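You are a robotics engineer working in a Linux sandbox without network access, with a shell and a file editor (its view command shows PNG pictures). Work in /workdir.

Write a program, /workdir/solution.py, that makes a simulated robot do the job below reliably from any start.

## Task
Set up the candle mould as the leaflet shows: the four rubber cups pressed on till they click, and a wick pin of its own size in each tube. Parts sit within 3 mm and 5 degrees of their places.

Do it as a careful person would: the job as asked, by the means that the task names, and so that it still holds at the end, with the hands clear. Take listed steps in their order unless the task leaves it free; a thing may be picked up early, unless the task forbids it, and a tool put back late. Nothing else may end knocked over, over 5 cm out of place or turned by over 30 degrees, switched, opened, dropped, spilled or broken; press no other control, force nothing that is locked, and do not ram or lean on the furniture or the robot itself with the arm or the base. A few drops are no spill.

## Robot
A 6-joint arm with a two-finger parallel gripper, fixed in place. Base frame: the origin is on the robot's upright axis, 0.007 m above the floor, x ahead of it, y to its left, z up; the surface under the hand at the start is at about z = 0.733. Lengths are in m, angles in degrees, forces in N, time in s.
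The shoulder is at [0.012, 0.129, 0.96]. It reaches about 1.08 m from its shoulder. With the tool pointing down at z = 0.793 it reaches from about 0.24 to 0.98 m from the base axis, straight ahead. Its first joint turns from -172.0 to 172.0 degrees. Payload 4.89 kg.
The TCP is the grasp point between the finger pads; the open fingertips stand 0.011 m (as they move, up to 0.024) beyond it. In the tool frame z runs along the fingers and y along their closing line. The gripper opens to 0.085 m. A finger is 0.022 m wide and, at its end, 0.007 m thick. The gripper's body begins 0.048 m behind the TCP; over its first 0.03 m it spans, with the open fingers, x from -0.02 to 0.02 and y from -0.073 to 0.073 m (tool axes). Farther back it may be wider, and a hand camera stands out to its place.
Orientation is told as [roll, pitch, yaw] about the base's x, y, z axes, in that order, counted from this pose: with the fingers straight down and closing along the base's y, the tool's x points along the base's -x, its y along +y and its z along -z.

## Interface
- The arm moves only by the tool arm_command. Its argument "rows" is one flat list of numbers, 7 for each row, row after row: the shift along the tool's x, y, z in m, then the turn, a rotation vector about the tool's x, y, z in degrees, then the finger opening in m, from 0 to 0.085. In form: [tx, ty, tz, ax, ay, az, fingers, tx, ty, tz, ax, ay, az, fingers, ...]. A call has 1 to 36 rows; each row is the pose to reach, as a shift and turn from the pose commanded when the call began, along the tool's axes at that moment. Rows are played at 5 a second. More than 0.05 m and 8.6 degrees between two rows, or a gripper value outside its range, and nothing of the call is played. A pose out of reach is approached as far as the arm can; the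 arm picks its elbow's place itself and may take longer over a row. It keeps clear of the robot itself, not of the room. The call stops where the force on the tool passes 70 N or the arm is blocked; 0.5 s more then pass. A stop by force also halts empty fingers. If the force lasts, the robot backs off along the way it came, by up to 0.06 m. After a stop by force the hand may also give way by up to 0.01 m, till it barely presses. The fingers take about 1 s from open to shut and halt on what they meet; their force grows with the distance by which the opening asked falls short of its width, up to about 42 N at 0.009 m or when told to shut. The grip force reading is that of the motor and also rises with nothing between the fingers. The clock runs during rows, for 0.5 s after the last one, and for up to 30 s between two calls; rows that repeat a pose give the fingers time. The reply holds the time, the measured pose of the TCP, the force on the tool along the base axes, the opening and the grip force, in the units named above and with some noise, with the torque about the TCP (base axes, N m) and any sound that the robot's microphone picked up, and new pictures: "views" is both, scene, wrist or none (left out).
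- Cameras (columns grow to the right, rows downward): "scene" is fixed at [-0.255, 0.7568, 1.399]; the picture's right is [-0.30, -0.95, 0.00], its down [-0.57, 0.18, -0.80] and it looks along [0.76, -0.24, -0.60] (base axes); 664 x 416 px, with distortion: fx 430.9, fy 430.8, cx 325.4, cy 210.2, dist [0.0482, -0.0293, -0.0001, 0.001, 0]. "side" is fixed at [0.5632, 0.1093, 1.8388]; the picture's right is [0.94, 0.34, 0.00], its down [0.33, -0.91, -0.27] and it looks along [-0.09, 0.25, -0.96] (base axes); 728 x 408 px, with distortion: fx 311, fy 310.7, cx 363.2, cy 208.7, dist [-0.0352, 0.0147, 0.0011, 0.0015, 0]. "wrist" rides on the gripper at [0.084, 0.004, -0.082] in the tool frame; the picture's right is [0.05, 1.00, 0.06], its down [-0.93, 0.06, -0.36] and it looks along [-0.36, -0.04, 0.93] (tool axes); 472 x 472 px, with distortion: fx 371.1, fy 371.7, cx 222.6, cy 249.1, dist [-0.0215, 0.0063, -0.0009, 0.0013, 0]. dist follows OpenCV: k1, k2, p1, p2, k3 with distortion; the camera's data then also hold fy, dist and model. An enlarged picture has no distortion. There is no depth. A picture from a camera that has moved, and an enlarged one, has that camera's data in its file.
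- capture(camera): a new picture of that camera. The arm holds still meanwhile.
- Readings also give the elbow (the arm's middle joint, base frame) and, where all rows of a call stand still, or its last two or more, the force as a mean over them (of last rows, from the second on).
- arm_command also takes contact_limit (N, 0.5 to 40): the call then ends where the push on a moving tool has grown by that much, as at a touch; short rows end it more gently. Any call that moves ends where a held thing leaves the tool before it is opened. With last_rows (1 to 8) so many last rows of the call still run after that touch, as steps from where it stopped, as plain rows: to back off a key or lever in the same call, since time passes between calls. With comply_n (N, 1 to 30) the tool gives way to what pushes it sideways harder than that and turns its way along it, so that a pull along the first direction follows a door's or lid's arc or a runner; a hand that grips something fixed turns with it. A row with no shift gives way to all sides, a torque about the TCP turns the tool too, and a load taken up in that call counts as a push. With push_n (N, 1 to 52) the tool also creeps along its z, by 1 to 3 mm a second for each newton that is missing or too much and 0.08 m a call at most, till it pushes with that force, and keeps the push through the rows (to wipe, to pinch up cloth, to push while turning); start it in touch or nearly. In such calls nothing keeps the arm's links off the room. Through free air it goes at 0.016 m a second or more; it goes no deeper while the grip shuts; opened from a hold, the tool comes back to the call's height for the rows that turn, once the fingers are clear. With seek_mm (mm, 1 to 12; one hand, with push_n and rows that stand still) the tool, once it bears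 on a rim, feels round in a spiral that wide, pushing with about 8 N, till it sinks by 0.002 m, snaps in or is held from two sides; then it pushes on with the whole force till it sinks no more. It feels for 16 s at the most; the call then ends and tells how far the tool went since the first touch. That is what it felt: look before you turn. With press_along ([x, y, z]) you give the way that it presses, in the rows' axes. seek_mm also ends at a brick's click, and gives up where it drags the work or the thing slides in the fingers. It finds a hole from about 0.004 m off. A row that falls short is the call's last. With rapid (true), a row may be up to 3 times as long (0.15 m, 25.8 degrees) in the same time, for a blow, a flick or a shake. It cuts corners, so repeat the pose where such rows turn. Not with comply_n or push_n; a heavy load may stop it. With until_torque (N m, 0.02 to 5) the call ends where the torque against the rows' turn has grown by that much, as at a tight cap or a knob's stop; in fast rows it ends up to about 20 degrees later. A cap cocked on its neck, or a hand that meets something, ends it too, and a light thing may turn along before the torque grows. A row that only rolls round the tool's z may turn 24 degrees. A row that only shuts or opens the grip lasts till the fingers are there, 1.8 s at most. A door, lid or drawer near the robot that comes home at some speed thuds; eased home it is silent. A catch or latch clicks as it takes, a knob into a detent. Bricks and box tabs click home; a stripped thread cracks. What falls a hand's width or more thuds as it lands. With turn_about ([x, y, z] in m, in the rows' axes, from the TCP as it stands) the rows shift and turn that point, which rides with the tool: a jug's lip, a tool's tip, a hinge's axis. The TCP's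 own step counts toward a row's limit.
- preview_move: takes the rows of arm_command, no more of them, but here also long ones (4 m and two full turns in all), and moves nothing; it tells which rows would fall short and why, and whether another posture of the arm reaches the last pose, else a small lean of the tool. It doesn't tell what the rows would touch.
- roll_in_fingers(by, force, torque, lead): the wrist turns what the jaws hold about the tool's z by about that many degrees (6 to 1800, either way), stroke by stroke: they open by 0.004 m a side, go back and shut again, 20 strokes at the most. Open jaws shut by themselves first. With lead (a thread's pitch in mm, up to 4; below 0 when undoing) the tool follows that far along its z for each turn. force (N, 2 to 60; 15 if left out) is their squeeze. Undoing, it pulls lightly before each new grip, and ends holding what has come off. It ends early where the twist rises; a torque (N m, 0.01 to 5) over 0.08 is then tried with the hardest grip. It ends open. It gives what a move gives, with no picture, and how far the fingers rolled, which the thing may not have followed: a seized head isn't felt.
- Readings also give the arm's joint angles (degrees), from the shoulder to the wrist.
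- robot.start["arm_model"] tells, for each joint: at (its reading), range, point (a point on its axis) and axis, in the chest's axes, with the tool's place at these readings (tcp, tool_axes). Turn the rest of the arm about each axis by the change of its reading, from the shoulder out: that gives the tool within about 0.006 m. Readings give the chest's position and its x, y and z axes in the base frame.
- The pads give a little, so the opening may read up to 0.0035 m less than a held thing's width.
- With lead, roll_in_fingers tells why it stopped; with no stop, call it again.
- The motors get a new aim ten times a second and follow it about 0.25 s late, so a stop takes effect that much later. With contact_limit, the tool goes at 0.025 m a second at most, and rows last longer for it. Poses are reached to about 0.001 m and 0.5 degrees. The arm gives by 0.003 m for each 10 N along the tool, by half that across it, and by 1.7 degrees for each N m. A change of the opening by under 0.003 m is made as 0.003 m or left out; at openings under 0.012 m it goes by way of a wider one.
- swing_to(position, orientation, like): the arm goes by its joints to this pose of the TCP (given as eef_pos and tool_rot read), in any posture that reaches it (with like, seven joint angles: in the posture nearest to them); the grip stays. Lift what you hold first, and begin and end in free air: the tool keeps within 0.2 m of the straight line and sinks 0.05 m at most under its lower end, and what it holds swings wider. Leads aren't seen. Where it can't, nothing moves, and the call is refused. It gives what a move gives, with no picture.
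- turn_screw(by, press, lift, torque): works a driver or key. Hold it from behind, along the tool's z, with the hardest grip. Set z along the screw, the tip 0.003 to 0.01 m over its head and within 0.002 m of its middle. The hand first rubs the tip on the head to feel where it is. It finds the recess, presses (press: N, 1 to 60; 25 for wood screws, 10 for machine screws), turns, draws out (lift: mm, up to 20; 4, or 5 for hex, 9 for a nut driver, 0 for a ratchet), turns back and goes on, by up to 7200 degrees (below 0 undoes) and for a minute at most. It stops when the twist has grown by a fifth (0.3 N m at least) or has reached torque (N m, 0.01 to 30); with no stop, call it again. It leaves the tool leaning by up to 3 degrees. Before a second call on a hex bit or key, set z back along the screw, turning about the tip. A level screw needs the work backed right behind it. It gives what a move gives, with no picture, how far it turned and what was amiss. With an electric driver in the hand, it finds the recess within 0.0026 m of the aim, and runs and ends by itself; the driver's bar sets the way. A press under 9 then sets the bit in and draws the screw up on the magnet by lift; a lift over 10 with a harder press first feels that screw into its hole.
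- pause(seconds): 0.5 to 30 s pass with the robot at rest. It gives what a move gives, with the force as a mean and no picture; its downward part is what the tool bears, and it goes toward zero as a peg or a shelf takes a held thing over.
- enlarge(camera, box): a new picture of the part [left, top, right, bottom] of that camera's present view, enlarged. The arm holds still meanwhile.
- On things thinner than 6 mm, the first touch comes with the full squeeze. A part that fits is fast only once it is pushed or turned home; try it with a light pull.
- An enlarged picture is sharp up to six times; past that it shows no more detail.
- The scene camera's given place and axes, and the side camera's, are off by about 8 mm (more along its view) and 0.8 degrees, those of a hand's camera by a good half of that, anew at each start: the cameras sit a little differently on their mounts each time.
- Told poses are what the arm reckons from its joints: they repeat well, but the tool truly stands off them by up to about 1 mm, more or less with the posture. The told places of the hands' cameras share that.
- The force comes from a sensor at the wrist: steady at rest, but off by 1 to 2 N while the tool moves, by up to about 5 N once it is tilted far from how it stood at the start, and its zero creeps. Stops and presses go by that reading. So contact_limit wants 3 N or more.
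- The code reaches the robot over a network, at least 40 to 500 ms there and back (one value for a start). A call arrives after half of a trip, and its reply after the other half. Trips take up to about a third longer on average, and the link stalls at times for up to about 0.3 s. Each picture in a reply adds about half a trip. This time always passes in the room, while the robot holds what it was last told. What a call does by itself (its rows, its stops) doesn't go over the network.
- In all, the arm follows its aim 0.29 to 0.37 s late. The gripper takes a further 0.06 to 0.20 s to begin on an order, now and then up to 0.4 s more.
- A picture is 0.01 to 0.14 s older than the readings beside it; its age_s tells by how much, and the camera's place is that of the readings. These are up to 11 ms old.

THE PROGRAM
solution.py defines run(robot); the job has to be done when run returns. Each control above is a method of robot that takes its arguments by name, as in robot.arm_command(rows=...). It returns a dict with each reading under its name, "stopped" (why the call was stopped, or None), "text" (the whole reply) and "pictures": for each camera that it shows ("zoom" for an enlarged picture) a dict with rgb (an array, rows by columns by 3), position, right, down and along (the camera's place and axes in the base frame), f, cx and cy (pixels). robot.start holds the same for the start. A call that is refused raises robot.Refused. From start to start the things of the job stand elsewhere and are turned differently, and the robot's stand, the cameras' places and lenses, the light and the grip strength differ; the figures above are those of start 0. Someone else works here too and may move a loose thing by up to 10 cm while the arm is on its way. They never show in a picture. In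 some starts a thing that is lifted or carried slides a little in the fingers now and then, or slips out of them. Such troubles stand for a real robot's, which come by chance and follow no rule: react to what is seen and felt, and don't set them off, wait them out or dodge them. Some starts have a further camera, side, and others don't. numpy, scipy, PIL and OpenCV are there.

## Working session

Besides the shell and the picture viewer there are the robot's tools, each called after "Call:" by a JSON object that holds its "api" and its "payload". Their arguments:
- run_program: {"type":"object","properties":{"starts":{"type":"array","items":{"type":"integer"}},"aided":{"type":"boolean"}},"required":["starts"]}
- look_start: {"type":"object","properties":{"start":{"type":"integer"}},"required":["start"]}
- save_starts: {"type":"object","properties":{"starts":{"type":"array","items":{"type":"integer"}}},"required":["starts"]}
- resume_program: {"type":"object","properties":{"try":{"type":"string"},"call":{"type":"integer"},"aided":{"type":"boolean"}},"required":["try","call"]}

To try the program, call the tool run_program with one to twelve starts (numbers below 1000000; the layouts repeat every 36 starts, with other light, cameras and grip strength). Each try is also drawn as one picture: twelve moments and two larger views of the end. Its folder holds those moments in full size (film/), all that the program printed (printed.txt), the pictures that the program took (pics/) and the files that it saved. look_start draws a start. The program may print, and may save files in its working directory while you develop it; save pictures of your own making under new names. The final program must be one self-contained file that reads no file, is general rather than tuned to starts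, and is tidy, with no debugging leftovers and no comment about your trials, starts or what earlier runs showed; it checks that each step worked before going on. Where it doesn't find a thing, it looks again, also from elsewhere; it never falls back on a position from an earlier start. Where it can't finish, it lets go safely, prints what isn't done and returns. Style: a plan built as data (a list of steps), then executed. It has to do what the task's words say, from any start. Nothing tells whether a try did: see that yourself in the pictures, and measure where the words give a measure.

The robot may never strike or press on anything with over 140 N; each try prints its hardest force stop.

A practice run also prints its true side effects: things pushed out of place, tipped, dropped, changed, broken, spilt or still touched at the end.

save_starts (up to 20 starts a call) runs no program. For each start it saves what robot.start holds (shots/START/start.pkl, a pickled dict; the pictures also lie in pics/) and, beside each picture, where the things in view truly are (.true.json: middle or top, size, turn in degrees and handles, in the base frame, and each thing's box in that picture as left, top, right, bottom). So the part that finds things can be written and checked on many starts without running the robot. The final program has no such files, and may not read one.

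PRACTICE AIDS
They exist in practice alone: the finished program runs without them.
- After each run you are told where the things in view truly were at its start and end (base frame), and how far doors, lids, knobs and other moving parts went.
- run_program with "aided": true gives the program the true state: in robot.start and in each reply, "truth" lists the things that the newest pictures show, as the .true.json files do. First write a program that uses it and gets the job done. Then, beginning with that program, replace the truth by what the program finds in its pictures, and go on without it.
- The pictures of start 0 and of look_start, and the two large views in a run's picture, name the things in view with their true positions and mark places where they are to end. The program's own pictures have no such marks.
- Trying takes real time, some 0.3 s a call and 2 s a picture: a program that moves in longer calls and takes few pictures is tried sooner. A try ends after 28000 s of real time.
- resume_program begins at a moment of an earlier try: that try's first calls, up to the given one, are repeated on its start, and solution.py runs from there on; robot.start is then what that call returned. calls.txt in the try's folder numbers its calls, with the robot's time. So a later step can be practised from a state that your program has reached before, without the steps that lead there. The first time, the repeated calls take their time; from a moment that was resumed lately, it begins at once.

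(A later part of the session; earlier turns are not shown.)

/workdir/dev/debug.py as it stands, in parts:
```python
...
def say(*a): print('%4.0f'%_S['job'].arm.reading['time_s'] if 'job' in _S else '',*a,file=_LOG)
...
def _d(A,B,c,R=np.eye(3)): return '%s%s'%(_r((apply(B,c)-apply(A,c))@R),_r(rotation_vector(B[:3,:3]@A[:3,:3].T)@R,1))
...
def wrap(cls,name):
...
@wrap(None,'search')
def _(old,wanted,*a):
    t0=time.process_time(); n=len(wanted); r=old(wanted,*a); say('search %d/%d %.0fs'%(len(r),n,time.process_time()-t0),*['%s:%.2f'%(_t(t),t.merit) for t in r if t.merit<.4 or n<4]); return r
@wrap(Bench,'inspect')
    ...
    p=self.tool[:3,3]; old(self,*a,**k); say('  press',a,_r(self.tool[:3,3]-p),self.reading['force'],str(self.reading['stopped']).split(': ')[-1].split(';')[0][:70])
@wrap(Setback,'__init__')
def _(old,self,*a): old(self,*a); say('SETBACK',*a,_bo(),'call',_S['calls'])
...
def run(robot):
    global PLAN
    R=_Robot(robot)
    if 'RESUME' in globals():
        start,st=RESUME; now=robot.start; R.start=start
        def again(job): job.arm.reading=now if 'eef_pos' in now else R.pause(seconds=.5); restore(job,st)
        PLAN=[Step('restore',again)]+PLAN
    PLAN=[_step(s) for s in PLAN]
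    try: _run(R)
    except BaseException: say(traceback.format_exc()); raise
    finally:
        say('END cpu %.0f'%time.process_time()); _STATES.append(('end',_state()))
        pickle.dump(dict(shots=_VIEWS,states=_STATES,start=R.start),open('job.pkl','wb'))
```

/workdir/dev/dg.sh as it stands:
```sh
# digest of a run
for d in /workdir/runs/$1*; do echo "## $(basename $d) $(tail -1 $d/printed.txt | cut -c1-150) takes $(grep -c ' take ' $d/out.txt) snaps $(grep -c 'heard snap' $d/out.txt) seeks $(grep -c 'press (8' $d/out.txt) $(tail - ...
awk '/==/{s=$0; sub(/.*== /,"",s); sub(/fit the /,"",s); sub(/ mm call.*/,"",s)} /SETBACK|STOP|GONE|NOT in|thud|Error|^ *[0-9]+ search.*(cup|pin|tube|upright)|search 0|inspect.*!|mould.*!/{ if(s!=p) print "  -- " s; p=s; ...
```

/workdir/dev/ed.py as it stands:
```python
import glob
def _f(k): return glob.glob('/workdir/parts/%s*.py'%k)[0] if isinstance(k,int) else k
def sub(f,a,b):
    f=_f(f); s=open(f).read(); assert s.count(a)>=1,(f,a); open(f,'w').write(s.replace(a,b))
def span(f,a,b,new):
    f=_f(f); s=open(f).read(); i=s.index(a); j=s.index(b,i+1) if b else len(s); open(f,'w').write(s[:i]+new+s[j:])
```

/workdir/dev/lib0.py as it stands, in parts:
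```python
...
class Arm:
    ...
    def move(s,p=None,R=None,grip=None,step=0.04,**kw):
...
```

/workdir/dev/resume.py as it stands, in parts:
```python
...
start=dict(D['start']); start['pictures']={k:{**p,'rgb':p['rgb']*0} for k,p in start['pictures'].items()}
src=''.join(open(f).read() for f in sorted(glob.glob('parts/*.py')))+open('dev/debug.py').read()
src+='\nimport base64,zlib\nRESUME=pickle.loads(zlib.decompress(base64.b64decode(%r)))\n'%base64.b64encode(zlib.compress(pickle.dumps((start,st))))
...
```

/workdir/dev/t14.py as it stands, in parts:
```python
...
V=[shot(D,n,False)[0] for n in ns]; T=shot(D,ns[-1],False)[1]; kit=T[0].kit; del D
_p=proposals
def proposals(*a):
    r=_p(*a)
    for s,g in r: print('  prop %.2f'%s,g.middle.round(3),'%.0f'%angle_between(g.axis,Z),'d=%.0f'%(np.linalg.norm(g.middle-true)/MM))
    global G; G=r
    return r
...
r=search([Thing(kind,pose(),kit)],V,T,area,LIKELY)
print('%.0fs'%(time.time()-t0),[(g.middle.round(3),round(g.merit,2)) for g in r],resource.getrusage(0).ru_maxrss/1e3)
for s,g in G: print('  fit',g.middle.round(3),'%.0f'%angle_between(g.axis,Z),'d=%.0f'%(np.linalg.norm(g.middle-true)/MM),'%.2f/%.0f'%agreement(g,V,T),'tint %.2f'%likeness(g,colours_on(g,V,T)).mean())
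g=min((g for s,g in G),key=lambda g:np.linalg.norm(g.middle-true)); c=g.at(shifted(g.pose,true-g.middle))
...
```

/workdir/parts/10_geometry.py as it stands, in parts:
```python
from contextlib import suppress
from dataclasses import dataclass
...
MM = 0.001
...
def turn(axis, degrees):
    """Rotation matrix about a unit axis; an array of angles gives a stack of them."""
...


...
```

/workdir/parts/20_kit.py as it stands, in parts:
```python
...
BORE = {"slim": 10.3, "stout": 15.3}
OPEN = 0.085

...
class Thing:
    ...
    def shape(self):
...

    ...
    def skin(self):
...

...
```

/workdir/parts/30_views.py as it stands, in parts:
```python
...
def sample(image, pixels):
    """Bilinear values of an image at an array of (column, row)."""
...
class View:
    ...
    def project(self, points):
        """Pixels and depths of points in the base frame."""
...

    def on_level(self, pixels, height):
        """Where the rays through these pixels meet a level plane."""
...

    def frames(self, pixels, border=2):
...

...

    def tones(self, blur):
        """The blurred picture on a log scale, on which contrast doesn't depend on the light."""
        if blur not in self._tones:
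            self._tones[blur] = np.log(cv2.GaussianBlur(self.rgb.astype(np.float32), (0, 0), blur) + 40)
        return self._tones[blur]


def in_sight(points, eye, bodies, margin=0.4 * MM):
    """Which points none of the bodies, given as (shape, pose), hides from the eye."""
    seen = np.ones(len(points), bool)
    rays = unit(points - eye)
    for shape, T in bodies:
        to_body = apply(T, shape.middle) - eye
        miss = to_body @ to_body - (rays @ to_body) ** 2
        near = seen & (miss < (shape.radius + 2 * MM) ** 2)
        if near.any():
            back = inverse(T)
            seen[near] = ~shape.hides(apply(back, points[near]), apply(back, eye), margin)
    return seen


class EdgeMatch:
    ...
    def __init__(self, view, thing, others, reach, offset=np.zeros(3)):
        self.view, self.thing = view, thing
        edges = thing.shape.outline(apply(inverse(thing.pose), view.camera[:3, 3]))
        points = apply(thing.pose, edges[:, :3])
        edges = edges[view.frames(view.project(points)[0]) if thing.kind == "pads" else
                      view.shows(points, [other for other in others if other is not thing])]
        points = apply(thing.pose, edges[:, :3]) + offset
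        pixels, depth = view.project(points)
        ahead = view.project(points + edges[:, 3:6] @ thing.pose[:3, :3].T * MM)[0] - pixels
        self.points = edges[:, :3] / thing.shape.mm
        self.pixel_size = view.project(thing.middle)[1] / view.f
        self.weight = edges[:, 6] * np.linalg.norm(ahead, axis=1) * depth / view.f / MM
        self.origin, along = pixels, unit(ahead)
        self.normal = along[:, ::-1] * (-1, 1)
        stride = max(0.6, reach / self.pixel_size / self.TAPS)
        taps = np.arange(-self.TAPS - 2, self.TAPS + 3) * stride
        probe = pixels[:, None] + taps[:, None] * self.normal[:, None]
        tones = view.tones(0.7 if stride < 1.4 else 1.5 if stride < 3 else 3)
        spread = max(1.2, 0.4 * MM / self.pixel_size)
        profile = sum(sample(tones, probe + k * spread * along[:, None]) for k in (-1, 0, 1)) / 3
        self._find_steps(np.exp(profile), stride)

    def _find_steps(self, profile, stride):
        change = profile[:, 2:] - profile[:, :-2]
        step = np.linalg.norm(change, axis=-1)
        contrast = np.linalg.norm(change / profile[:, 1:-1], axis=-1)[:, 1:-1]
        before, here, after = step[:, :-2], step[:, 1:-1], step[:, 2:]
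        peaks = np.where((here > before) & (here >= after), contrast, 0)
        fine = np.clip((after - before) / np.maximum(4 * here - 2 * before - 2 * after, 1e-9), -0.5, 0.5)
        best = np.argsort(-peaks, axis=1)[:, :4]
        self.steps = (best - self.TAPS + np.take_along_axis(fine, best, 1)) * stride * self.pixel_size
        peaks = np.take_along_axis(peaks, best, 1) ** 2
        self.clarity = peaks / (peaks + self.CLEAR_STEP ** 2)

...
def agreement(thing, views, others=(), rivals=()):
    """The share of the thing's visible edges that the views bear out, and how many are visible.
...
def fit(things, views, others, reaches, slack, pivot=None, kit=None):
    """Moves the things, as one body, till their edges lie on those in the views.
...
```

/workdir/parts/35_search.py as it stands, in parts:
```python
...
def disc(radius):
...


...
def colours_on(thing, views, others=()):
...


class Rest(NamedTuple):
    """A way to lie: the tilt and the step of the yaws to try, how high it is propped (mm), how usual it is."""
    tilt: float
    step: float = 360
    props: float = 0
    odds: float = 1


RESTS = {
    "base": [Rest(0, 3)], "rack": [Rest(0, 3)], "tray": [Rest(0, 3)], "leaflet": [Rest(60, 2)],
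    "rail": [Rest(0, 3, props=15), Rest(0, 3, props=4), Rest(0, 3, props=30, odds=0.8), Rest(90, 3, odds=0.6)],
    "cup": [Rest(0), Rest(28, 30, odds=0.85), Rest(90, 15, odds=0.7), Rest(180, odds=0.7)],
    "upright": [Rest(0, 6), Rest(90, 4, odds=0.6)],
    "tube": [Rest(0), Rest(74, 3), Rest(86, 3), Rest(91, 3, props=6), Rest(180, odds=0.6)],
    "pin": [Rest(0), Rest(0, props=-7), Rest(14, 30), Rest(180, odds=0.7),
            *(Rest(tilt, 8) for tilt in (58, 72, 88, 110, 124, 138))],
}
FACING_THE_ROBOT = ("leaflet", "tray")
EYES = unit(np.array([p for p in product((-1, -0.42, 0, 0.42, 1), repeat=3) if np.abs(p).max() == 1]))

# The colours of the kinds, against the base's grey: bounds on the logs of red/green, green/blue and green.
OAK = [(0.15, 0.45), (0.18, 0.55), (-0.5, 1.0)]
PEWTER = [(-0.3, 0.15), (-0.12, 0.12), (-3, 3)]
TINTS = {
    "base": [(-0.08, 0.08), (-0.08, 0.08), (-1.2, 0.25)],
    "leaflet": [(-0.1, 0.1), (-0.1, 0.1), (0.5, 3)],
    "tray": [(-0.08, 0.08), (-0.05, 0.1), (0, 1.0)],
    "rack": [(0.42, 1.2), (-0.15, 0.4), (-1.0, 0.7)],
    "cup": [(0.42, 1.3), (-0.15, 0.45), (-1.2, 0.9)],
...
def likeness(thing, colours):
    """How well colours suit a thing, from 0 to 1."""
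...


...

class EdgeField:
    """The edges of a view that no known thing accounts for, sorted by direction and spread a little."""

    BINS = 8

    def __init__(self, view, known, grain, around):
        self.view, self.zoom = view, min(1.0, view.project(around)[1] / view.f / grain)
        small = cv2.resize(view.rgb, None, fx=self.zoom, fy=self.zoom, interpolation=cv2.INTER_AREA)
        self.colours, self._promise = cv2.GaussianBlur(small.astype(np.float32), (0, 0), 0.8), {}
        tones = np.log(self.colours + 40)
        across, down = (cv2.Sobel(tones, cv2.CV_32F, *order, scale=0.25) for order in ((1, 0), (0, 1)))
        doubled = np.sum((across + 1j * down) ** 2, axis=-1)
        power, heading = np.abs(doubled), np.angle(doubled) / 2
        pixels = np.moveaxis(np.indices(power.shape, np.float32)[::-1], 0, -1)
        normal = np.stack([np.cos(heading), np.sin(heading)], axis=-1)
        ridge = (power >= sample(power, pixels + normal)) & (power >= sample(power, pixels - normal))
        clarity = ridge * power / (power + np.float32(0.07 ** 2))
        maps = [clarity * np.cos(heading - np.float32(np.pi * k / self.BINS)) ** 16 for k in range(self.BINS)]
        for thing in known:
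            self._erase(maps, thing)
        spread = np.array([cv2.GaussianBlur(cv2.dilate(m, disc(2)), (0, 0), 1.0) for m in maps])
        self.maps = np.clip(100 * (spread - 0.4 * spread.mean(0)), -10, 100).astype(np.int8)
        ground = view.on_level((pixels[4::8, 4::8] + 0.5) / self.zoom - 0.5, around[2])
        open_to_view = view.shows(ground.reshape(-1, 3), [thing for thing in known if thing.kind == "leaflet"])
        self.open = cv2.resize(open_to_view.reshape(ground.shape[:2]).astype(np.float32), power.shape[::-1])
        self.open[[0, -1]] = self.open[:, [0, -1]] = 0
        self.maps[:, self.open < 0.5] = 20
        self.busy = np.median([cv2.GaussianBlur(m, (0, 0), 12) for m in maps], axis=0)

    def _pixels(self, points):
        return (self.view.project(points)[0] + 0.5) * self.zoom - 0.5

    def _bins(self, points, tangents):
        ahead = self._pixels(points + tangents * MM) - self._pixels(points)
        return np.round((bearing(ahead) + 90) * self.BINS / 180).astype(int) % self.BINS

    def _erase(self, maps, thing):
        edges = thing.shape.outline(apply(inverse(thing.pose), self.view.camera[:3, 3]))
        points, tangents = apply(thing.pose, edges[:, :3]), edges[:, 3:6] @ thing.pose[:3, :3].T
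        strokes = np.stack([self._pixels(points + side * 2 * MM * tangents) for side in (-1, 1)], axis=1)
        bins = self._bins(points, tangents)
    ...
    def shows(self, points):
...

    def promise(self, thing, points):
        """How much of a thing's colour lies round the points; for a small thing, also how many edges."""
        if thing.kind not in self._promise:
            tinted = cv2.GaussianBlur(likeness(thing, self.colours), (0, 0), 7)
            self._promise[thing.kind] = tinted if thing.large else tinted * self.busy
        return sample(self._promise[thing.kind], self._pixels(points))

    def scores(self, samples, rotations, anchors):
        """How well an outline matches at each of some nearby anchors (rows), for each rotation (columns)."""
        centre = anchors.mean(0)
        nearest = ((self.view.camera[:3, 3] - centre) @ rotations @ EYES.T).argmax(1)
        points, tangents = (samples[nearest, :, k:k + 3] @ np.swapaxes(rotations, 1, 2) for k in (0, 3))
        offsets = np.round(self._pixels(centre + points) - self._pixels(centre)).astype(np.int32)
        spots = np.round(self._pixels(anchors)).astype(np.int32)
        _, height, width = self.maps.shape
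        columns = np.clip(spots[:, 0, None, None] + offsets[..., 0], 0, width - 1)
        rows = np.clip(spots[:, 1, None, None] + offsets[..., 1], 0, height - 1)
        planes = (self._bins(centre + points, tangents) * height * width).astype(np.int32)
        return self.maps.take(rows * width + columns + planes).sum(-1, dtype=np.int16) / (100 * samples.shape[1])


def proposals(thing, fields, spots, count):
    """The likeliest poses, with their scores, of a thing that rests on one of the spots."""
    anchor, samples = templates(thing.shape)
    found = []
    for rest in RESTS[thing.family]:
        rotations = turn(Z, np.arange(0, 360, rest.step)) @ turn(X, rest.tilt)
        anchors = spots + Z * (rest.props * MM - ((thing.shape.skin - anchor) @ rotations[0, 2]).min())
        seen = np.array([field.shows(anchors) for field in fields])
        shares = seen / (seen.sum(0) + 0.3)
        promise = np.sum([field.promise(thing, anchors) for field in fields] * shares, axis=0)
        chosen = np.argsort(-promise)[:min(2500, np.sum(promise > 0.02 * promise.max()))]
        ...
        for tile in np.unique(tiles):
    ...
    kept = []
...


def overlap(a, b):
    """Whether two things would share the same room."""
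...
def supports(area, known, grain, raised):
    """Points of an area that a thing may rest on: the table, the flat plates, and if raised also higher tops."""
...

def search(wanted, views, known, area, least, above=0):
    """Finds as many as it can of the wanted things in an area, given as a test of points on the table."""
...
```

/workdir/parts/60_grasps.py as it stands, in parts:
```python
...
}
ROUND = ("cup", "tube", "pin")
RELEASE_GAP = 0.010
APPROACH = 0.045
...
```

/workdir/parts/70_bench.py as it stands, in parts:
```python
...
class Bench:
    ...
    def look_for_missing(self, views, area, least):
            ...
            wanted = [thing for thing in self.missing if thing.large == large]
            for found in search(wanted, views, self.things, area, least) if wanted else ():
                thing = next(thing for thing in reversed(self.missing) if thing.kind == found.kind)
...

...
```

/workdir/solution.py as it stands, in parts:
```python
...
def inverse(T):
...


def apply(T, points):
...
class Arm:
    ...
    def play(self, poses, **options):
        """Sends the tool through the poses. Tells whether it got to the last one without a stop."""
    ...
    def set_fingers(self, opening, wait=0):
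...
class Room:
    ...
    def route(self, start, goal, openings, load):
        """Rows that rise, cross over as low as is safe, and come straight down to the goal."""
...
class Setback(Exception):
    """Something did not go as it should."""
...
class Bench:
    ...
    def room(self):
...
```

View /workdir/v/x.png

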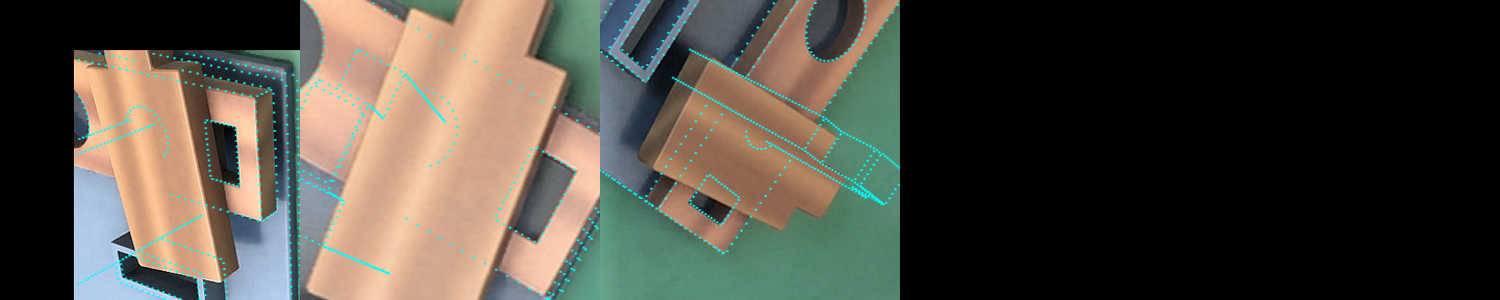

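```bash
cd /workdir && cat > /tmp/e4.py <<'E'
exec(open('dev/ed.py').read())
span(30,'    def tones(self','def in_sight','''    def tones(self, blur, pixels):
        """The blurred picture's colours at some pixels, lifted so that noise in the dark has little contrast."""
        if blur not in self._tones:
            self._tones[blur] = cv2.GaussianBlur(self.rgb.astype(np.uint16) * 256, (0, 0), blur)
        return sample(self._tones[blur], pixels) / np.float32(256) + 40


''')
span(30,'        tones = view.tones(','    def _find_steps','''        blur = 0.7 if stride < 1.4 else 1.5 if stride < 3 else 3
        aside = max(1.2, 0.4 * MM / self.pixel_size) * along[:, None]
        self._find_steps(sum(view.tones(blur, probe + k * aside) for k in (-1, 0, 1)) / 3, stride)

''')
span(35,'class Rest(','FACING_THE','''class Rest(NamedTuple):
    """A way to lie: the tilt, the step of the yaws to try, how high it is propped (mm), and how usual it is."""
    tilt: float
    step: float = 360
    props: float = 0
    odds: float = 1
    roll: float = 0


RESTS = {
    "base": [Rest(0, 3)], "rack": [Rest(0, 3)], "tray": [Rest(0, 3)], "leaflet": [Rest(60, 2)],
    "rail": [Rest(0, 3, props=15), Rest(0, 3, props=4)],
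    "cup": [Rest(0), Rest(28, 30, odds=0.85), Rest(90, 15, odds=0.7), Rest(180, odds=0.7)],
    "upright": [Rest(0, 6), Rest(90, 4, odds=0.8)],
    "tube": [Rest(0), Rest(74, 3), Rest(86, 3), Rest(91, 3, props=6), Rest(180, odds=0.6)],
    "pin": [Rest(0), Rest(0, props=-7), Rest(14, 30), Rest(180, odds=0.7),
            *(Rest(tilt, 8) for tilt in (58, 72, 88, 110, 124, 138))],
}
# Further ways to lie, for a thing that has fallen against another.
LEANS = {
    "rail": [*(Rest(tilt, 3, odds=0.8, roll=90) for tilt in (8, 16, 24)), Rest(30, 3, odds=0.8),
             *(Rest(0, 3, props=height, odds=0.8) for height in (35, 102, 122))],
    "cup": [Rest(tilt, 20, odds=0.6) for tilt in (60, 120, 150)],
    "upright": [*(Rest(tilt, 4, odds=0.7) for tilt in (20, 45, 62, 76, 104, 118)),
                *(Rest(90, 4, odds=0.6, roll=roll) for roll in (30, 60, 90, 120, 150))],
    "tube": [Rest(tilt, 4, odds=0.8) for tilt in (20, 42, 60, 102, 115, 130)],
}
''')
span(35,'class EdgeField','    def _pixels','''class EdgeField:
    """The edges of a view that no known thing accounts for, sorted by direction and spread a little."""

    BINS = 8
    COARSE = 3

    def __init__(self, view, known, grain, around):
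        self.view, self.zoom = view, min(1.0, view.project(around)[1] / view.f / grain)
        small = cv2.resize(view.rgb, None, fx=self.zoom, fy=self.zoom, interpolation=cv2.INTER_AREA)
        colours = cv2.GaussianBlur(small.astype(np.float32), (0, 0), 0.8)
        across, down = (cv2.Sobel(np.log(colours + 40), -1, *order, scale=0.25) for order in ((1, 0), (0, 1)))
        doubled = np.sum((across + 1j * down) ** 2, axis=-1)
        power, heading = np.abs(doubled), np.angle(doubled) / 2
        pixels = np.moveaxis(np.indices(power.shape, np.float32)[::-1], 0, -1)
        normal = np.stack([np.cos(heading), np.sin(heading)], axis=-1)
        ridge = (power >= sample(power, pixels + normal)) & (power >= sample(power, pixels - normal))
        clarity = ridge * power / (power + np.float32(0.07 ** 2))
        maps = [clarity * np.cos(heading - np.float32(np.pi * k / self.BINS)) ** 16 for k in range(self.BINS)]
        for thing in known:
            self._erase(maps, thing)
        spread = np.array([cv2.GaussianBlur(cv2.dilate(m, disc(2)), (0, 0), 1.0) for m in maps])
        self.maps = np.clip(100 * (spread - 0.4 * spread.mean(0)), -10, 100).astype(np.int8)
        coarse = np.s_[::self.COARSE, ::self.COARSE]
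        ground = view.on_level((pixels[coarse] + 0.5) / self.zoom - 0.5, around[2])[1::3, 1::3]
        open_to_view = view.shows(ground.reshape(-1, 3), [thing for thing in known if thing.kind == "leaflet"])
        self.open = cv2.resize(np.uint8(open_to_view.reshape(ground.shape[:2])), power.shape[::-1])
        self.open[[0, -1]] = self.open[:, [0, -1]] = 0
        self.maps[:, self.open == 0] = 20
        self.colours = colours[coarse].copy()
        self.edges = np.array([cv2.GaussianBlur(cv2.blur(m, (3, 3))[coarse], (0, 0), 4) for m in maps])
        self._promise = {}

''')
span(35,'    def promise(','    def scores(','''    def promise(self, thing, points):
        """How much of a thing's colour lies round the points; for a small thing, also how many edges."""
        if thing.kind not in self._promise:
            promise = cv2.GaussianBlur(likeness(thing, self.colours).astype(np.float32), (0, 0), 2.4)
            if thing.family in ROUND:
                promise *= np.median(self.edges, axis=0)
            elif not thing.large:
                promise *= cv2.GaussianBlur(self.edges.mean(0), (0, 0), 8)
            self._promise = {thing.kind: promise}
        return sample(self._promise[thing.kind], self._pixels(points) / self.COARSE)

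''')
sub(35,'def proposals(thing, fields, spots, count):','def proposals(thing, rests, fields, spots, count):')
sub(35,'''    for rest in RESTS[thing.family]:
        rotations = turn(Z, np.arange(0, 360, rest.step)) @ turn(X, rest.tilt)
''','''    for rest in rests:
        rotations = turn(Z, np.arange(0, 360, rest.step)) @ turn(X, rest.tilt) @ turn(Z, rest.roll)
''')
span(35,'def search(',None,'''def guesses(thing, count, fields, spots, known, thorough):
    """Fitted poses that a thing may have, each with the views that show it and how likely it seemed at first.

    A thorough search also goes by each view alone, which doesn't depend on how high the thing lies.
    """
    rests = RESTS[thing.family] + LEANS.get(thing.family, []) * thorough
    slack = (8, 8, 0.2, 0.3, 0.3, 4) if thing.large and thing.kind != "rail" else (3, 3, 3, 6, 6, 6)
    reaches = np.array([4, 2.5, 1.5]) * (1.7 if thing.large else 1)
    for chosen in [fields] + [[field] for field in fields if thorough]:
        for score, guess in proposals(thing, rests, chosen, spots, count if chosen is fields else 2):
            showing = [field.view for field in fields if field.shows(guess.skin[::20]).mean() > 0.2]
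            if not showing:
                continue
            if chosen is not fields:
                fit([guess], [chosen[0].view], known, reaches, slack)
                fit([guess], showing, known, reaches[:2] * 2, slack)
            fit([guess], showing, known, reaches, slack)
            tint = likeness(guess, colours_on(guess, showing, known)).mean()
            yield guess, showing, score * min(1, tint / 0.7) ** 2


def search(wanted, views, known, area, least, above=0, thorough=False):
    """Finds as many as it can of the wanted things in an area, given as a test of points on the table."""
    large = wanted[0].large
    grain = 2 * MM if large else 0.8 * MM
    spots = supports(area, known, grain, not large) + Z * above
    few = spots[::len(spots) // 300 + 1]
    framed = [few[view.frames(view.project(few)[0])] for view in views]
    fields = [EdgeField(view, known, grain, part.mean(0)) for view, part in zip(views, framed) if len(part)]
    if not fields:
        return []

    def merit(guess, showing, prior):
        share, visible = agreement(guess, showing, known + found, found)
        return prior * (share - 0.25) * visible ** 0.25

    found, lacking = [], Counter(thing.kind for thing in wanted)
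    queue = [(merit(*entry), entry) for thing in {thing.kind: thing for thing in wanted}.values()
             for entry in guesses(thing, 4 + 3 * (lacking[thing.kind] - large), fields, spots, known, thorough)]
    while queue:
        queue.sort(key=lambda item: item[0])
        stale, entry = queue.pop()
        guess = entry[0]
        if stale > least and lacking[guess.kind] and not any(overlap(guess, t) for t in found + known if not t.large):
            guess.merit = fresh = merit(*entry)
            if fresh > 0.97 * stale:
                found.append(guess)
                lacking[guess.kind] -= 1
            else:
                queue.append((fresh, entry))
    return found


''')
sub(10,'from contextlib','from collections import Counter\nfrom contextlib')
sub(70,'''            for found in search(wanted, views, self.things, area, least) if wanted else ():''','''            if not wanted:
                continue
            for found in search(wanted, views, self.things, area, least, thorough=len(wanted) < 4):''')
sub(60,'ROUND = ("cup", "tube", "pin")\n','')
sub(20,'OPEN = 0.085','ROUND = ("cup", "tube", "pin")\nOPEN = 0.085')
sub('dev/t14.py','global G; G=r','G.extend(r)'); sub('dev/t14.py','_p=proposals','_p=proposals; G=[]')
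sub('dev/t14.py',"    for s,g in r: print('  prop","    for s,g in r[:0]: print('  prop")
sub('dev/t14.py',"for s,g in G: print('  fit',","for s,g in sorted(G,key=lambda e:np.linalg.norm(e[1].middle-true))[:6]: print('  fit %.2f'%s,")
E
python /tmp/e4.py; python dev/t15.py & python dev/t14.py 019_start53 "[68,69,70]" upright "[.474,.748,.773]"; python dev/t14.py 019_start53 "list(range(71,88))" upright "[.474,.748,.773]"; wait; ls dev
```

```text
2s [(array([0.474, 0.748, 0.774]), 0.98)] 257.916
  fit 0.43 [0.474 0.748 0.774] 90 d=1 0.72/549 tint 0.95
  fit 0.19 [0.475 0.751 0.799] 5 d=26 0.13/342 tint 0.79
  fit 0.17 [0.506 0.758 0.793] 1 d=39 0.13/351 tint 0.56
  fit 0.19 [0.468 0.72  0.818] 3 d=53 0.16/449 tint 0.74
  fit 0.16 [0.504 0.737 0.817] 2 d=54 0.14/371 tint 0.50
  fit 0.17 [0.36  0.892 0.755] 96 d=184 0.32/82 tint 0.13
9s [(array([0.475, 0.748, 0.774]), 1.58)] 547.508
  fit 0.49 [0.475 0.748 0.774] 90 d=1 0.77/1477 tint 0.94
  fit 0.20 [0.501 0.756 0.746] 90 d=39 0.21/837 tint 0.60
  fit 0.21 [0.172 0.629 0.79 ] 1 d=325 0.24/838 tint 0.36
  fit 0.22 [0.137 0.668 0.792] 1 d=347 0.21/727 tint 0.37
  fit 0.28 [0.358 1.132 0.792] 3 d=401 0.37/470 tint 0.47
  fit 0.21 [1.175 0.255 0.748] 92 d=857 0.22/1004 tint 0.61
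start rss 94 peak 93 t 0
load rss 109 peak 109 t 0
(908, 908, 3) (472, 472, 3)
views rss 148 peak 147 t 0
rail rss 246 peak 245 t 4
parts 14 rss 439 peak 519 t 26
plan rss 440 peak 519 t 37
cal.pkl
cal2.pkl
collect.py
debug.py
dg.sh
ed.py
exp1.py
exp2.py
exp3.py
exp4.py
exp5.py
geom_old.py
kin.py
leaf.py
lib.py
lib0.py
m1.pkl
measure.py
mont.py
par.json
resume.py
sheet.py
st.py
stats0.py
t1.py
t10.py
t11.py
t12.py
t13.py
t14.py
t15.py
t2.py
t3.py
t4.py
t5.py
t6.py
t7.py
t8.py
t9.py
v.py
views_old.py
```

```bash
cd /workdir && cat > dev/drop.py <<'E'

_rng=np.random.default_rng(); _dropped=set()
@wrap(Job,'carry')
def _(old,self,goal):
    b,a=self.bench,self.arm
    if b.held not in _dropped and b.held.family in DROP:
        _dropped.add(b.held)
        rows=b.room().route(a.tool,goal@inverse(b.in_hand),(a.opening,a.asked),apply(b.in_hand,b.held.shape.skin))
        rows=rows[:max(1,int(len(rows)*_rng.uniform(0,.85)))]; asked=a.asked
        a.play(rows[:-1]); a.asked=self.move.width+.008; a.play([rows[-1]]*3); a.set_fingers(asked); say('TESTDROP',b.held.kind)
        raise Setback('dropped for the test')
    old(self,goal)
E
cat > /tmp/e5.py <<'E'
exec(open('dev/ed.py').read())
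sub('dev/debug.py','''def _(old,wanted,*a):
    t0=time.process_time(); n=len(wanted); r=old(wanted,*a)''','''def _(old,wanted,*a,**k):
    t0=time.process_time(); n=len(wanted); r=old(wanted,*a,**k)''')
sub('dev/debug.py',"say('search %d/%d %.0fs'%(len(r),n,time.process_time()-t0)","say('search %d/%d %.0fs v%d-%d'%(len(r),n,time.process_time()-t0,a[0][0].n,a[0][-1].n)")
sub('dev/debug.py','''@wrap(Setback''','''@wrap(Bench,'travel')
def _(old,self,goal):
    r=old(self,goal)
    if not r and not self.arm.reading['stopped']: say('  STOP short',_d(goal,self.arm.tool,0*Z),self.arm.reading['joint angles'],self.arm.reading['text'][:200].split('time_s')[0])
    return r
@wrap(Setback''')
sub('dev/debug.py',"say('END cpu %.0f'%time.process_time())","import resource; say('END cpu %.0f mem %.0f'%(time.process_time(),resource.getrusage(0).ru_maxrss/1e3))")
E
python /tmp/e5.py; rm -rf runs/0*/pics/* ; (cat parts/*.py dev/debug.py dev/drop.py; echo 'DROP=("cup","upright","rail"); PLAN=PLAN[:9]') > solution.py
```

```text
(no output)
```

Call:
{"api": "run_program", "payload": {"starts": [58,59,60,61], "aided": true}}

```text
start 58: the program ran to its end; ended at 626 s after 338 calls; force stops 0; side effects: none; picture: runs/020_start58/film.png
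truly, at the start (base frame, m): candle mould base middle [0.523, 0.492, 0.75], turned 74.0 degrees; oak upright middle [0.209, 0.814, 0.796], turned 138.0 degrees; oak upright middle [0.309, 0.722, 0.796], turned -42.0 degrees; holed rail middle [0.309, 0.824, 0.756], turned -42.0 degrees; slim pewter tube middle [0.669, 0.406, 0.755], turned 47.0 degrees; slim wick pin middle [0.652, 0.269, 0.75], turned -71.0 degrees; stout pewter tube middle [0.869, 0.191, 0.789], turned 17.0 degrees; stout wick pin middle [0.735, 0.235, 0.746], turned -20.0 degrees; stout pewter tube middle [0.872, 0.285, 0.789], turned -104.0 degrees; stout wick pin middle [0.934, 0.349, 0.746], turned 29.0 degrees; slim pewter tube middle [0.762, 0.363, 0.755], turned 54.0 degrees; slim wick pin middle [0.582, 0.334, 0.75], turned -177.0 degrees; rubber cup middle [0.097, 0.857, 0.743], turned -115.0 degrees; rubber cup middle [0.233, 0.761, 0.75], turned -14.0 degrees; rubber cup middle [0.217, 0.692, 0.75], turned 91.0 degrees; rubber cup middle [0.36, 0.7, 0.75], turned 171.0 degrees
truly, at the end (base frame, m): 
Stopped, as the cup can't be taken where it lies. Not done: fit the cup at +29 mm; fit the cup at +81 mm; fit the upright at -122 mm; fit the upright at +122 mm; fit the rail at +0 mm.

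start 59: the program ran to its end; ended at 1071 s after 578 calls; force stops 0; side effects: none; picture: runs/020_start59/film.png
truly, at the start (base frame, m): candle mould base middle [0.61, 0.59, 0.764], turned 74.0 degrees; oak upright middle [0.242, 0.845, 0.808], turned 137.0 degrees; oak upright middle [0.326, 0.734, 0.808], turned 134.0 degrees; holed rail middle [0.339, 0.853, 0.769], turned -43.0 degrees; slim pewter tube middle [0.736, 0.475, 0.808], turned 63.0 degrees; slim wick pin middle [0.777, 0.426, 0.786], turned 177.0 degrees; stout pewter tube middle [0.965, 0.274, 0.801], turned -83.0 degrees; stout wick pin middle [0.728, 0.179, 0.76], turned 4.0 degrees; stout pewter tube middle [0.899, 0.402, 0.801], turned -151.0 degrees; stout wick pin middle [0.751, 0.285, 0.786], turned 46.0 degrees; slim pewter tube middle [0.587, 0.368, 0.761], turned 66.0 degrees; slim wick pin middle [0.707, 0.422, 0.771], turned 47.0 degrees; rubber cup middle [0.155, 0.742, 0.756], turned -4.0 degrees; rubber cup middle [0.383, 0.733, 0.764], turned -107.0 degrees; rubber cup middle [0.263, 0.669, 0.76], turned 53.0 degrees; rubber cup middle [0.387, 0.666, 0.756], turned 78.0 degrees
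truly, at the end (base frame, m): candle mould base middle [0.61, 0.59, 0.764], turned 74.0 degrees; oak upright middle [0.242, 0.845, 0.808], turned 137.0 degrees; oak upright middle [0.326, 0.734, 0.808], turned 134.0 degrees; holed rail middle [0.339, 0.853, 0.769], turned -43.0 degrees; slim pewter tube middle [0.736, 0.475, 0.808], turned 63.0 degrees; slim wick pin middle [0.777, 0.426, 0.786], turned 177.0 degrees; stout pewter tube middle [0.965, 0.274, 0.801], turned -83.0 degrees; stout wick pin middle [0.728, 0.179, 0.76], turned 4.0 degrees; stout pewter tube middle [0.899, 0.402, 0.801], turned -151.0 degrees; stout wick pin middle [0.751, 0.285, 0.786], turned 46.0 degrees; slim pewter tube middle [0.587, 0.368, 0.761], turned 66.0 degrees; slim wick pin middle [0.707, 0.422, 0.771], turned 47.0 degrees; rubber cup middle [0.589, 0.518, 0.768], turned 80.0 degrees; rubber cup middle [0.41, 0.53, 0.756], turned 41.0 degrees; rubber cup middle [0.602, 0.565, 0.768], turned -87.0 degrees; rubber cup middle [0.617, 0.616, 0.768], turned -41.0 degrees
Stopped, as the cup can't be taken where it lies. Not done: fit the cup at +81 mm; fit the upright at -122 mm; fit the upright at +122 mm; fit the rail at +0 mm.

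start 60: the program ran to its end; ended at 2104 s after 2199 calls; force stops 0; side effects: cm cup3 on the floor; picture: runs/020_start60/film.png
truly, at the start (base frame, m): candle mould base middle [0.591, 0.401, 0.764], turned 70.0 degrees; oak upright middle [0.291, 0.711, 0.81], turned 135.0 degrees; oak upright middle [0.387, 0.615, 0.81], turned 135.0 degrees; holed rail middle [0.393, 0.716, 0.77], turned -45.0 degrees; slim pewter tube middle [0.677, 0.132, 0.761], turned -108.0 degrees; slim wick pin middle [0.653, 0.173, 0.764], turned -114.0 degrees; stout pewter tube middle [0.843, 0.127, 0.811], turned 93.0 degrees; stout wick pin middle [0.763, 0.071, 0.761], turned 113.0 degrees; stout pewter tube middle [0.922, 0.044, 0.803], turned 154.0 degrees; stout wick pin middle [0.967, 0.259, 0.761], turned -74.0 degrees; slim pewter tube middle [0.771, 0.213, 0.769], turned -153.0 degrees; slim wick pin middle [0.603, 0.215, 0.764], turned -110.0 degrees; rubber cup middle [0.228, 0.571, 0.757], turned 13.0 degrees; rubber cup middle [0.296, 0.59, 0.765], turned 13.0 degrees; rubber cup middle [0.316, 0.551, 0.765], turned -130.0 degrees; rubber cup middle [0.31, 0.632, 0.765], turned 45.0 degrees
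truly, at the end (base frame, m): candle mould base middle [0.591, 0.401, 0.765], turned 70.0 degrees; oak upright middle [0.291, 0.711, 0.81], turned 135.0 degrees; oak upright middle [0.387, 0.615, 0.81], turned 135.0 degrees; holed rail middle [0.393, 0.716, 0.77], turned -45.0 degrees; slim pewter tube middle [0.677, 0.132, 0.761], turned -108.0 degrees; slim wick pin middle [0.653, 0.173, 0.764], turned -114.0 degrees; stout pewter tube middle [0.843, 0.127, 0.811], turned 93.0 degrees; stout wick pin middle [0.763, 0.071, 0.761], turned 113.0 degrees; stout pewter tube middle [0.922, 0.044, 0.803], turned 154.0 degrees; stout wick pin middle [0.967, 0.259, 0.761], turned -74.0 degrees; slim pewter tube middle [0.771, 0.213, 0.769], turned -153.0 degrees; slim wick pin middle [0.603, 0.215, 0.764], turned -110.0 degrees; rubber cup middle [0.564, 0.327, 0.768], turned -39.0 degrees; rubber cup middle [0.6, 0.428, 0.768], turned 109.0 degrees; rubber cup middle [0.581, 0.375, 0.768], turned 108.0 degrees; rubber cup middle [0.574, 0.035, 0.017], turned -11.0 degrees
Stopped, as it took too many attempts. Not done: fit the cup at +81 mm; fit the upright at -122 mm; fit the upright at +122 mm; fit the rail at +0 mm.

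start 61: the program ran to its end; ended at 2058 s after 2082 calls; force stops 0; side effects: none; picture: runs/020_start61/film.png
truly, at the start (base frame, m): candle mould base middle [0.532, 0.465, 0.76], turned 17.0 degrees; oak upright middle [0.253, 0.797, 0.805], turned 132.0 degrees; oak upright middle [0.343, 0.696, 0.805], turned 132.0 degrees; holed rail middle [0.354, 0.797, 0.766], turned -48.0 degrees; slim pewter tube middle [0.53, 0.268, 0.757], turned -152.0 degrees; slim wick pin middle [0.679, 0.273, 0.784], turned 32.0 degrees; stout pewter tube middle [0.736, 0.086, 0.799], turned -52.0 degrees; stout wick pin middle [0.712, 0.181, 0.782], turned 50.0 degrees; stout pewter tube middle [0.881, 0.281, 0.799], turned -127.0 degrees; stout wick pin middle [0.678, 0.147, 0.756], turned -142.0 degrees; slim pewter tube middle [0.57, 0.255, 0.757], turned -167.0 degrees; slim wick pin middle [0.649, 0.205, 0.759], turned -112.0 degrees; rubber cup middle [0.143, 0.767, 0.76], turned 107.0 degrees; rubber cup middle [0.304, 0.593, 0.76], turned 87.0 degrees; rubber cup middle [0.322, 0.632, 0.76], turned 21.0 degrees; rubber cup middle [0.29, 0.745, 0.76], turned -164.0 degrees
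truly, at the end (base frame, m): candle mould base middle [0.532, 0.465, 0.76], turned 17.0 degrees; oak upright middle [0.253, 0.797, 0.805], turned 132.0 degrees; oak upright middle [0.343, 0.696, 0.805], turned 132.0 degrees; holed rail middle [0.354, 0.797, 0.766], turned -48.0 degrees; slim pewter tube middle [0.53, 0.268, 0.757], turned -152.0 degrees; slim wick pin middle [0.679, 0.273, 0.784], turned 32.0 degrees; stout pewter tube middle [0.736, 0.086, 0.799], turned -52.0 degrees; stout wick pin middle [0.712, 0.181, 0.782], turned 50.0 degrees; stout pewter tube middle [0.881, 0.281, 0.799], turned -127.0 degrees; stout wick pin middle [0.678, 0.147, 0.756], turned -142.0 degrees; slim pewter tube middle [0.57, 0.255, 0.757], turned -167.0 degrees; slim wick pin middle [0.649, 0.205, 0.759], turned -112.0 degrees; rubber cup middle [0.559, 0.473, 0.764], turned 84.0 degrees; rubber cup middle [0.656, 0.504, 0.08], turned -145.0 degrees; rubber cup middle [0.506, 0.457, 0.764], turned -159.0 degrees; rubber cup middle [0.458, 0.443, 0.764], turned -74.0 degrees
Stopped, as no cup was found. Not done: fit the cup at +81 mm; fit the upright at -122 mm; fit the upright at +122 mm; fit the rail at +0 mm.
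```

```bash
cd /workdir; bash dev/dg.sh 020 60 | grep -v -E "dropped for the test|thud"
```

```text
## 020_start58 Stopped, as the cup can't be taken where it lies. Not done: fit the cup at +29 mm; fit the cup at +81 mm; fit the upright at -122 mm; fit the upright  takes 7 snaps 2 seeks 0  626 END cpu 173 mem 580
  -- cup at -81
 186 inspect cup[0.448 0.625 0.743]/180 [1 0.2 1.9] v27:0.03/65! 
 199 search 1/1 2s v29-31 cup[0.542 0.776 0.741]/179:1.05
 235 inspect cup[0.465 0.635 0.74]/173 [-2.4 1.5 -2.1] v36:0.22/90! 
 249   GONE cup[0.251 0.804 0.741]/0 0.20/133
 249 search 2/2 2s v38-40 cup[0.459 0.638 0.742]/0:1.73 cup[0.257 0.808 0.748]/1:1.10
  -- cup at -29
  -- cup at +29
 410 inspect cup[0.302 0.728 0.742]/0 [0 0 0] v63:0.00/0! 
 426 search 1/1 2s v65-67 cup[0.265 0.729 0.75]/179:0.88
 436 SETBACK the cup can't be taken where it lies  call 273
 448 SETBACK the cup can't be taken where it lies  call 277
 459 SETBACK the cup can't be taken where it lies  call 281
 471 SETBACK the cup can't be taken where it lies  call 285
 482 SETBACK the cup can't be taken where it lies  call 289
 494 SETBACK the cup can't be taken where it lies  call 293
 505 SETBACK the cup can't be taken where it lies  call 297
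 516 SETBACK the cup can't be taken where it lies  call 301
 528 SETBACK the cup can't be taken where it lies  call 305
 539 SETBACK the cup can't be taken where it lies  call 309
 551 SETBACK the cup can't be taken where it lies  call 313
 563 SETBACK the cup can't be taken where it lies  call 317
 574 SETBACK the cup can't be taken where it lies  call 321
 586 SETBACK the cup can't be taken where it lies  call 325
 597 SETBACK the cup can't be taken where it lies  call 329
 608 SETBACK the cup can't be taken where it lies  call 333
 619 SETBACK the cup can't be taken where it lies  call 337
 619 SETBACK the cup can't be taken where it lies  call 337
## 020_start59 Stopped, as the cup can't be taken where it lies. Not done: fit the cup at +81 mm; fit the upright at -122 mm; fit the upright at +122 mm; fit the rai takes 22 snaps 3 seeks 0 1071 END cpu 217 mem 730
  -- find the base and the parts call 0
 112 search 0/1 35s v0-21
  -- cup at -81
 178 inspect cup[0.491 0.602 0.759]/0 [-0.5 -0.6 1.9] v26:0.03/81! true[3 52 0]/90
 194 search 1/2 5s v28-30 cup[0.495 0.654 0.759]/90:0.71
 266 inspect cup[0.381 0.672 0.761]/180 [-1.8 0.6 4.7] v39:0.03/67! true[-7 -90 -2]/-90
 280   GONE cup[0.408 0.714 0.756]/0 0.08/327
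 280 search 2/3 4s v41-43 cup[0.341 0.56 0.757]/1:1.40 cup[0.375 0.581 0.76]/90:0.75
 340   STOP row 5: the held thing left the tool
  -- cup at -29
  -- cup at +81
 971 inspect cup[0.47 0.638 0.757]/88 [0.3 3.2 -1.8] v145:0.58/89 v146:0.35/85! true[1 1 2]/4
 985 search 1/2 5s v147-149 cup[0.472 0.639 0.759]/91:0.79
1035 SETBACK the cup can't be taken where it lies  call 569
1048 SETBACK the cup can't be taken where it lies  call 573
1062 SETBACK the cup can't be taken where it lies  call 577
1062 SETBACK the cup can't be taken where it lies  call 577
## 020_start60 Stopped, as it took too many attempts. Not done: fit the cup at +81 mm; fit the upright at -122 mm; fit the upright at +122 mm; fit the rail at +0 mm. takes 14 snaps 3 seeks 0 2104 END cpu 513 mem 686
  -- cup at -81
 162 inspect cup[0.512 0.428 0.756]/0 [0.1 -2 -0.1] v26:0.02/83! true[-85 65 4]/90
 174   GONE cup[0.37 0.544 0.756]/0 0.05/250
 174   GONE cup[0.423 0.483 0.756]/0 0.11/332
 174 search 3/3 2s v28-30 cup[0.427 0.492 0.759]/90:0.97 cup[0.35 0.558 0.766]/90:0.90 cup[0.783 0.313 0.766]/90:0.25
 191 SETBACK the cup is no longer where it was v33:0.04/110! call 139
 197 inspect cup[0.229 0.572 0.755]/0 [0.7 1.4 -0.6] v34:0.01/81! true[69 -54 2]/0
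 212 search 1/1 2s v36-38 cup[0.298 0.517 0.758]/0:1.70
 246 inspect cup[0.505 0.388 0.755]/16 [-0.8 -1.2 -1.1] v43:0.08/109! true[23 5 6]/23
 259 search 1/1 2s v45-47 cup[0.528 0.392 0.76]/39:1.22
  -- cup at +81
 635 inspect cup[0.784 0.314 0.767]/85 [0.5 0.6 0.4] v105:0.23/71! true[-203 61 1]/-85
 648 search 0/1 2s v107-109
 691 search 1/1 19s v110-126 cup[0.76 0.34 0.762]/84:0.15
 718 inspect cup[0.763 0.339 0.765]/88 [3.1 -0.7 2.4] v127:0.63/89 v128:0.18/91! true[-182 36 3]/-88
 730 search 0/1 2s v129-131
 772 search 1/1 19s v132-148 cup[0.655 0.24 0.751]/108:0.13
 799 inspect cup[0.655 0.242 0.751]/97 [-0.5 2.3 -0.1] v149:0.28/79! true[-91 85 17]/-97
 810 search 0/1 2s v151-153
 852 search 1/1 18s v154-170 cup[0.655 0.238 0.751]/98:0.19
 878 inspect cup[0.656 0.241 0.751]/110 [1.4 2.5 -0.6] v171:0.35/84! true[-92 86 17]/-110
 890 search 0/1 2s v173-175
 932 search 1/1 20s v176-192 cup[0.655 0.237 0.754]/96:0.18
 959 inspect cup[0.656 0.24 0.751]/111 [0.3 3 -3.3] v193:0.34/85! true[-92 87 17]/-111
 970 search 0/1 2s v195-197
1013 search 1/1 19s v198-214 cup[-0.196 0.925 0.759]/98:0.16
1051 inspect cup[-0.198 0.925 0.756]/96 [-2 0.5 -2.3] v215:0.04/65! true[798 -497 12]/-96
1061 search 0/1 2s v217-219
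1104 search 1/1 19s v220-236 cup[0.655 0.238 0.751]/95:0.22
1134 inspect cup[0.656 0.24 0.751]/111 [1.3 2.8 -0.1] v237:0.34/85! true[-92 87 17]/-111
1145 search 0/1 2s v239-241
1192 search 1/1 19s v242-258 cup[0.655 0.238 0.751]/95:0.20
1221 inspect cup[0.656 0.24 0.75]/111 [0.9 2.7 -0.7] v259:0.34/85! true[-92 87 18]/-111
1232 search 0/1 2s v261-263
1278 search 1/1 20s v264-280 cup[0.655 0.237 0.752]/95:0.23
1308 inspect cup[0.656 0.24 0.75]/112 [1.5 3.2 -1.7] v281:0.34/85! true[-92 87 18]/-112
1319 search 0/1 2s v283-285
1366 search 1/1 20s v286-302 cup[0.655 0.237 0.751]/85:0.19
1396 inspect cup[0.656 0.24 0.75]/75 [0.2 2.7 -1.4] v303:0.30/93! true[-92 87 18]/-75
1407 search 0/1 2s v305-307
1454 search 1/1 19s v308-324 cup[0.655 0.239 0.751]/113:0.16
1483 inspect cup[0.655 0.241 0.752]/105 [-0.1 1.9 0.2] v325:0.26/83! true[-91 86 16]/-105
1494 search 0/1 2s v327-329
1542 search 1/1 20s v330-346 cup[0.654 0.238 0.752]/86:0.16
1574 inspect cup[0.656 0.241 0.75]/111 [1.9 2.5 -1.7] v347:0.33/85! true[-92 86 18]/-111
1585 search 0/1 2s v349-351
1631 search 1/1 19s v352-368 cup[0.655 0.237 0.75]/96:0.23
1662 inspect cup[0.656 0.24 0.75]/112 [0.9 3.2 0.1] v369:0.35/85! true[-92 87 18]/-112
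1673 search 0/1 2s v371-373
1720 search 1/1 19s v374-390 cup[0.656 0.237 0.752]/95:0.23
1749 inspect cup[0.656 0.24 0.75]/112 [0.8 3.5 -1.9] v391:0.35/85! true[-92 87 18]/-112
1760 search 0/1 2s v393-395
1807 search 1/1 19s v396-412 cup[0.656 0.237 0.752]/95:0.24
1838 inspect cup[0.656 0.24 0.75]/112 [0.6 3.6 -1.3] v413:0.34/85! true[-92 87 18]/-112
## 020_start61 Stopped, as no cup was found. Not done: fit the cup at +81 mm; fit the upright at -122 mm; fit the upright at +122 mm; fit the rail at +0 mm. takes 11 snaps 3 seeks 0 2057 END cpu 481 mem 690
  -- cup at -81
 146 inspect cup[0.402 0.51 0.75]/180 [-0.2 0.3 -1.6] v22:0.05/65! true[-5 126 5]/-90
 162   GONE cup[0.429 0.496 0.753]/0 0.06/309
 162 search 2/2 2s v24-26 cup[0.396 0.636 0.756]/89:0.70 cup[0.141 0.594 0.756]/31:0.38
 199 inspect cup[0.407 0.537 0.751]/0 [0.2 0.3 -0.4] v31:0.04/81! true[-71 -40 4]/88
 212   GONE cup[0.141 0.594 0.756]/31 0.14/202
 212 search 2/2 2s v33-35 cup[0.337 0.497 0.756]/92:0.85 cup[0.12 0.616 0.755]/35:0.24
 247 inspect cup[0.119 0.617 0.759]/17 [-1.1 1.5 3.9] v40:0.18/110! true[167 127 1]/-17
 261 search 0/1 2s v42-44
 271 inspect cup[0.287 0.743 0.752]/13 [-2.9 -0.9 0.8] v45:0.37/83! true[-1 1 8]/-13
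 287 search 2/2 2s v47-49 cup[0.285 0.744 0.759]/0:1.73 cup[0.081 0.671 0.758]/113:0.21
  -- cup at +29
 517   mould [0 0 0] v84:0.23/6 !
  -- cup at +81
 606 inspect cup[0.081 0.673 0.756]/101 [0.6 1.5 -2.2] v97:0.08/81! true[377 -230 8]/-101
 620 search 0/1 2s v99-101
 672 search 1/1 19s v102-118 cup[0.254 1.1 0.741]/106:0.12
 704 inspect cup[0.254 1.103 0.739]/115 [0.1 2.8 -1.3] v119:0.16/81! true[204 -660 25]/-115
 715 search 0/1 2s v121-123
 763 search 1/1 19s v124-140 cup[0.736 0.147 0.745]/92:0.20
 795 inspect cup[0.738 0.147 0.746]/102 [2.3 0.5 0.2] v141:0.33/23! true[-179 326 18]/-102
 806 search 0/1 2s v143-145
 853 search 1/1 18s v146-162 cup[-0.028 0.369 0.754]/90:0.13
 884 inspect cup[-0.03 0.369 0.752]/90 [-1.2 -0.2 -2.2] v163:0.28/62! true[488 74 12]/-90
 885   STOP short [19.8 40.8 -105.6][-19.7 10 -2.9] [64.0, -16.4, 0.0, 131.4, 107.6, 72.2, 135.2] 
 887 SETBACK the arm was stopped on its way  call 690
 932 search 1/1 20s v165-181 cup[0.254 1.1 0.739]/107:0.12
 964 inspect cup[0.255 1.102 0.739]/117 [0.7 2.2 0] v182:0.16/81! true[203 -659 25]/-117
 976 search 0/1 2s v184-186
1024 search 1/1 19s v187-203 cup[-0.027 0.368 0.755]/90:0.12
1051 inspect cup[-0.029 0.368 0.759]/92 [-1.4 -0.3 3.7] v204:0.16/88! true[487 75 5]/-92
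1063   STOP short [5.7 22.9 -0.4][-10.2 1.8 10.1] [123.3, 7.1, 0.0, 102.7, 85.0, 114.7, 36.5] 
1064 SETBACK the arm was stopped on its way  call 896
1109 search 1/1 19s v208-224 cup[0.25 1.096 0.742]/107:0.12
1141 inspect cup[0.251 1.099 0.74]/110 [0.2 2.9 -1.4] v225:0.19/79! true[207 -656 24]/-110
1153 search 0/1 2s v227-229
1201 search 1/1 19s v230-246 cup[0.289 1.13 0.759]/51:0.10
1234 inspect cup[0.29 1.133 0.752]/55 [1.4 3.7 -6.8] v247:0.28/90! true[216 -676 12]/-55
1252 search 0/1 2s v249-251
1301 search 0/1 19s v252-268
1301 SETBACK no cup was found  call 1193
1364 search 0/1 19s v269-285
1364 SETBACK no cup was found  call 1278
1426 search 1/1 20s v286-302 cup[0.253 1.099 0.741]/107:0.10
1458 inspect cup[0.254 1.102 0.74]/114 [0.9 2.9 -1.1] v303:0.17/80! true[204 -659 24]/-114
1470 search 0/1 2s v305-307
1518 search 1/1 20s v308-324 cup[0.253 1.099 0.741]/107:0.14
1550 inspect cup[0.253 1.102 0.739]/115 [-0.3 3.3 -2.2] v325:0.15/81! true[205 -659 25]/-115
1562 search 0/1 2s v327-329
1610 search 1/1 19s v330-346 cup[0.284 1.122 0.754]/102:0.12
1643 inspect cup[0.283 1.125 0.75]/101 [-0.4 3.4 -4.5] v347:0.32/86! true[175 -682 14]/-101
1662 search 0/1 2s v349-351
1710 search 0/1 19s v352-368
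1710 SETBACK no cup was found  call 1680
```

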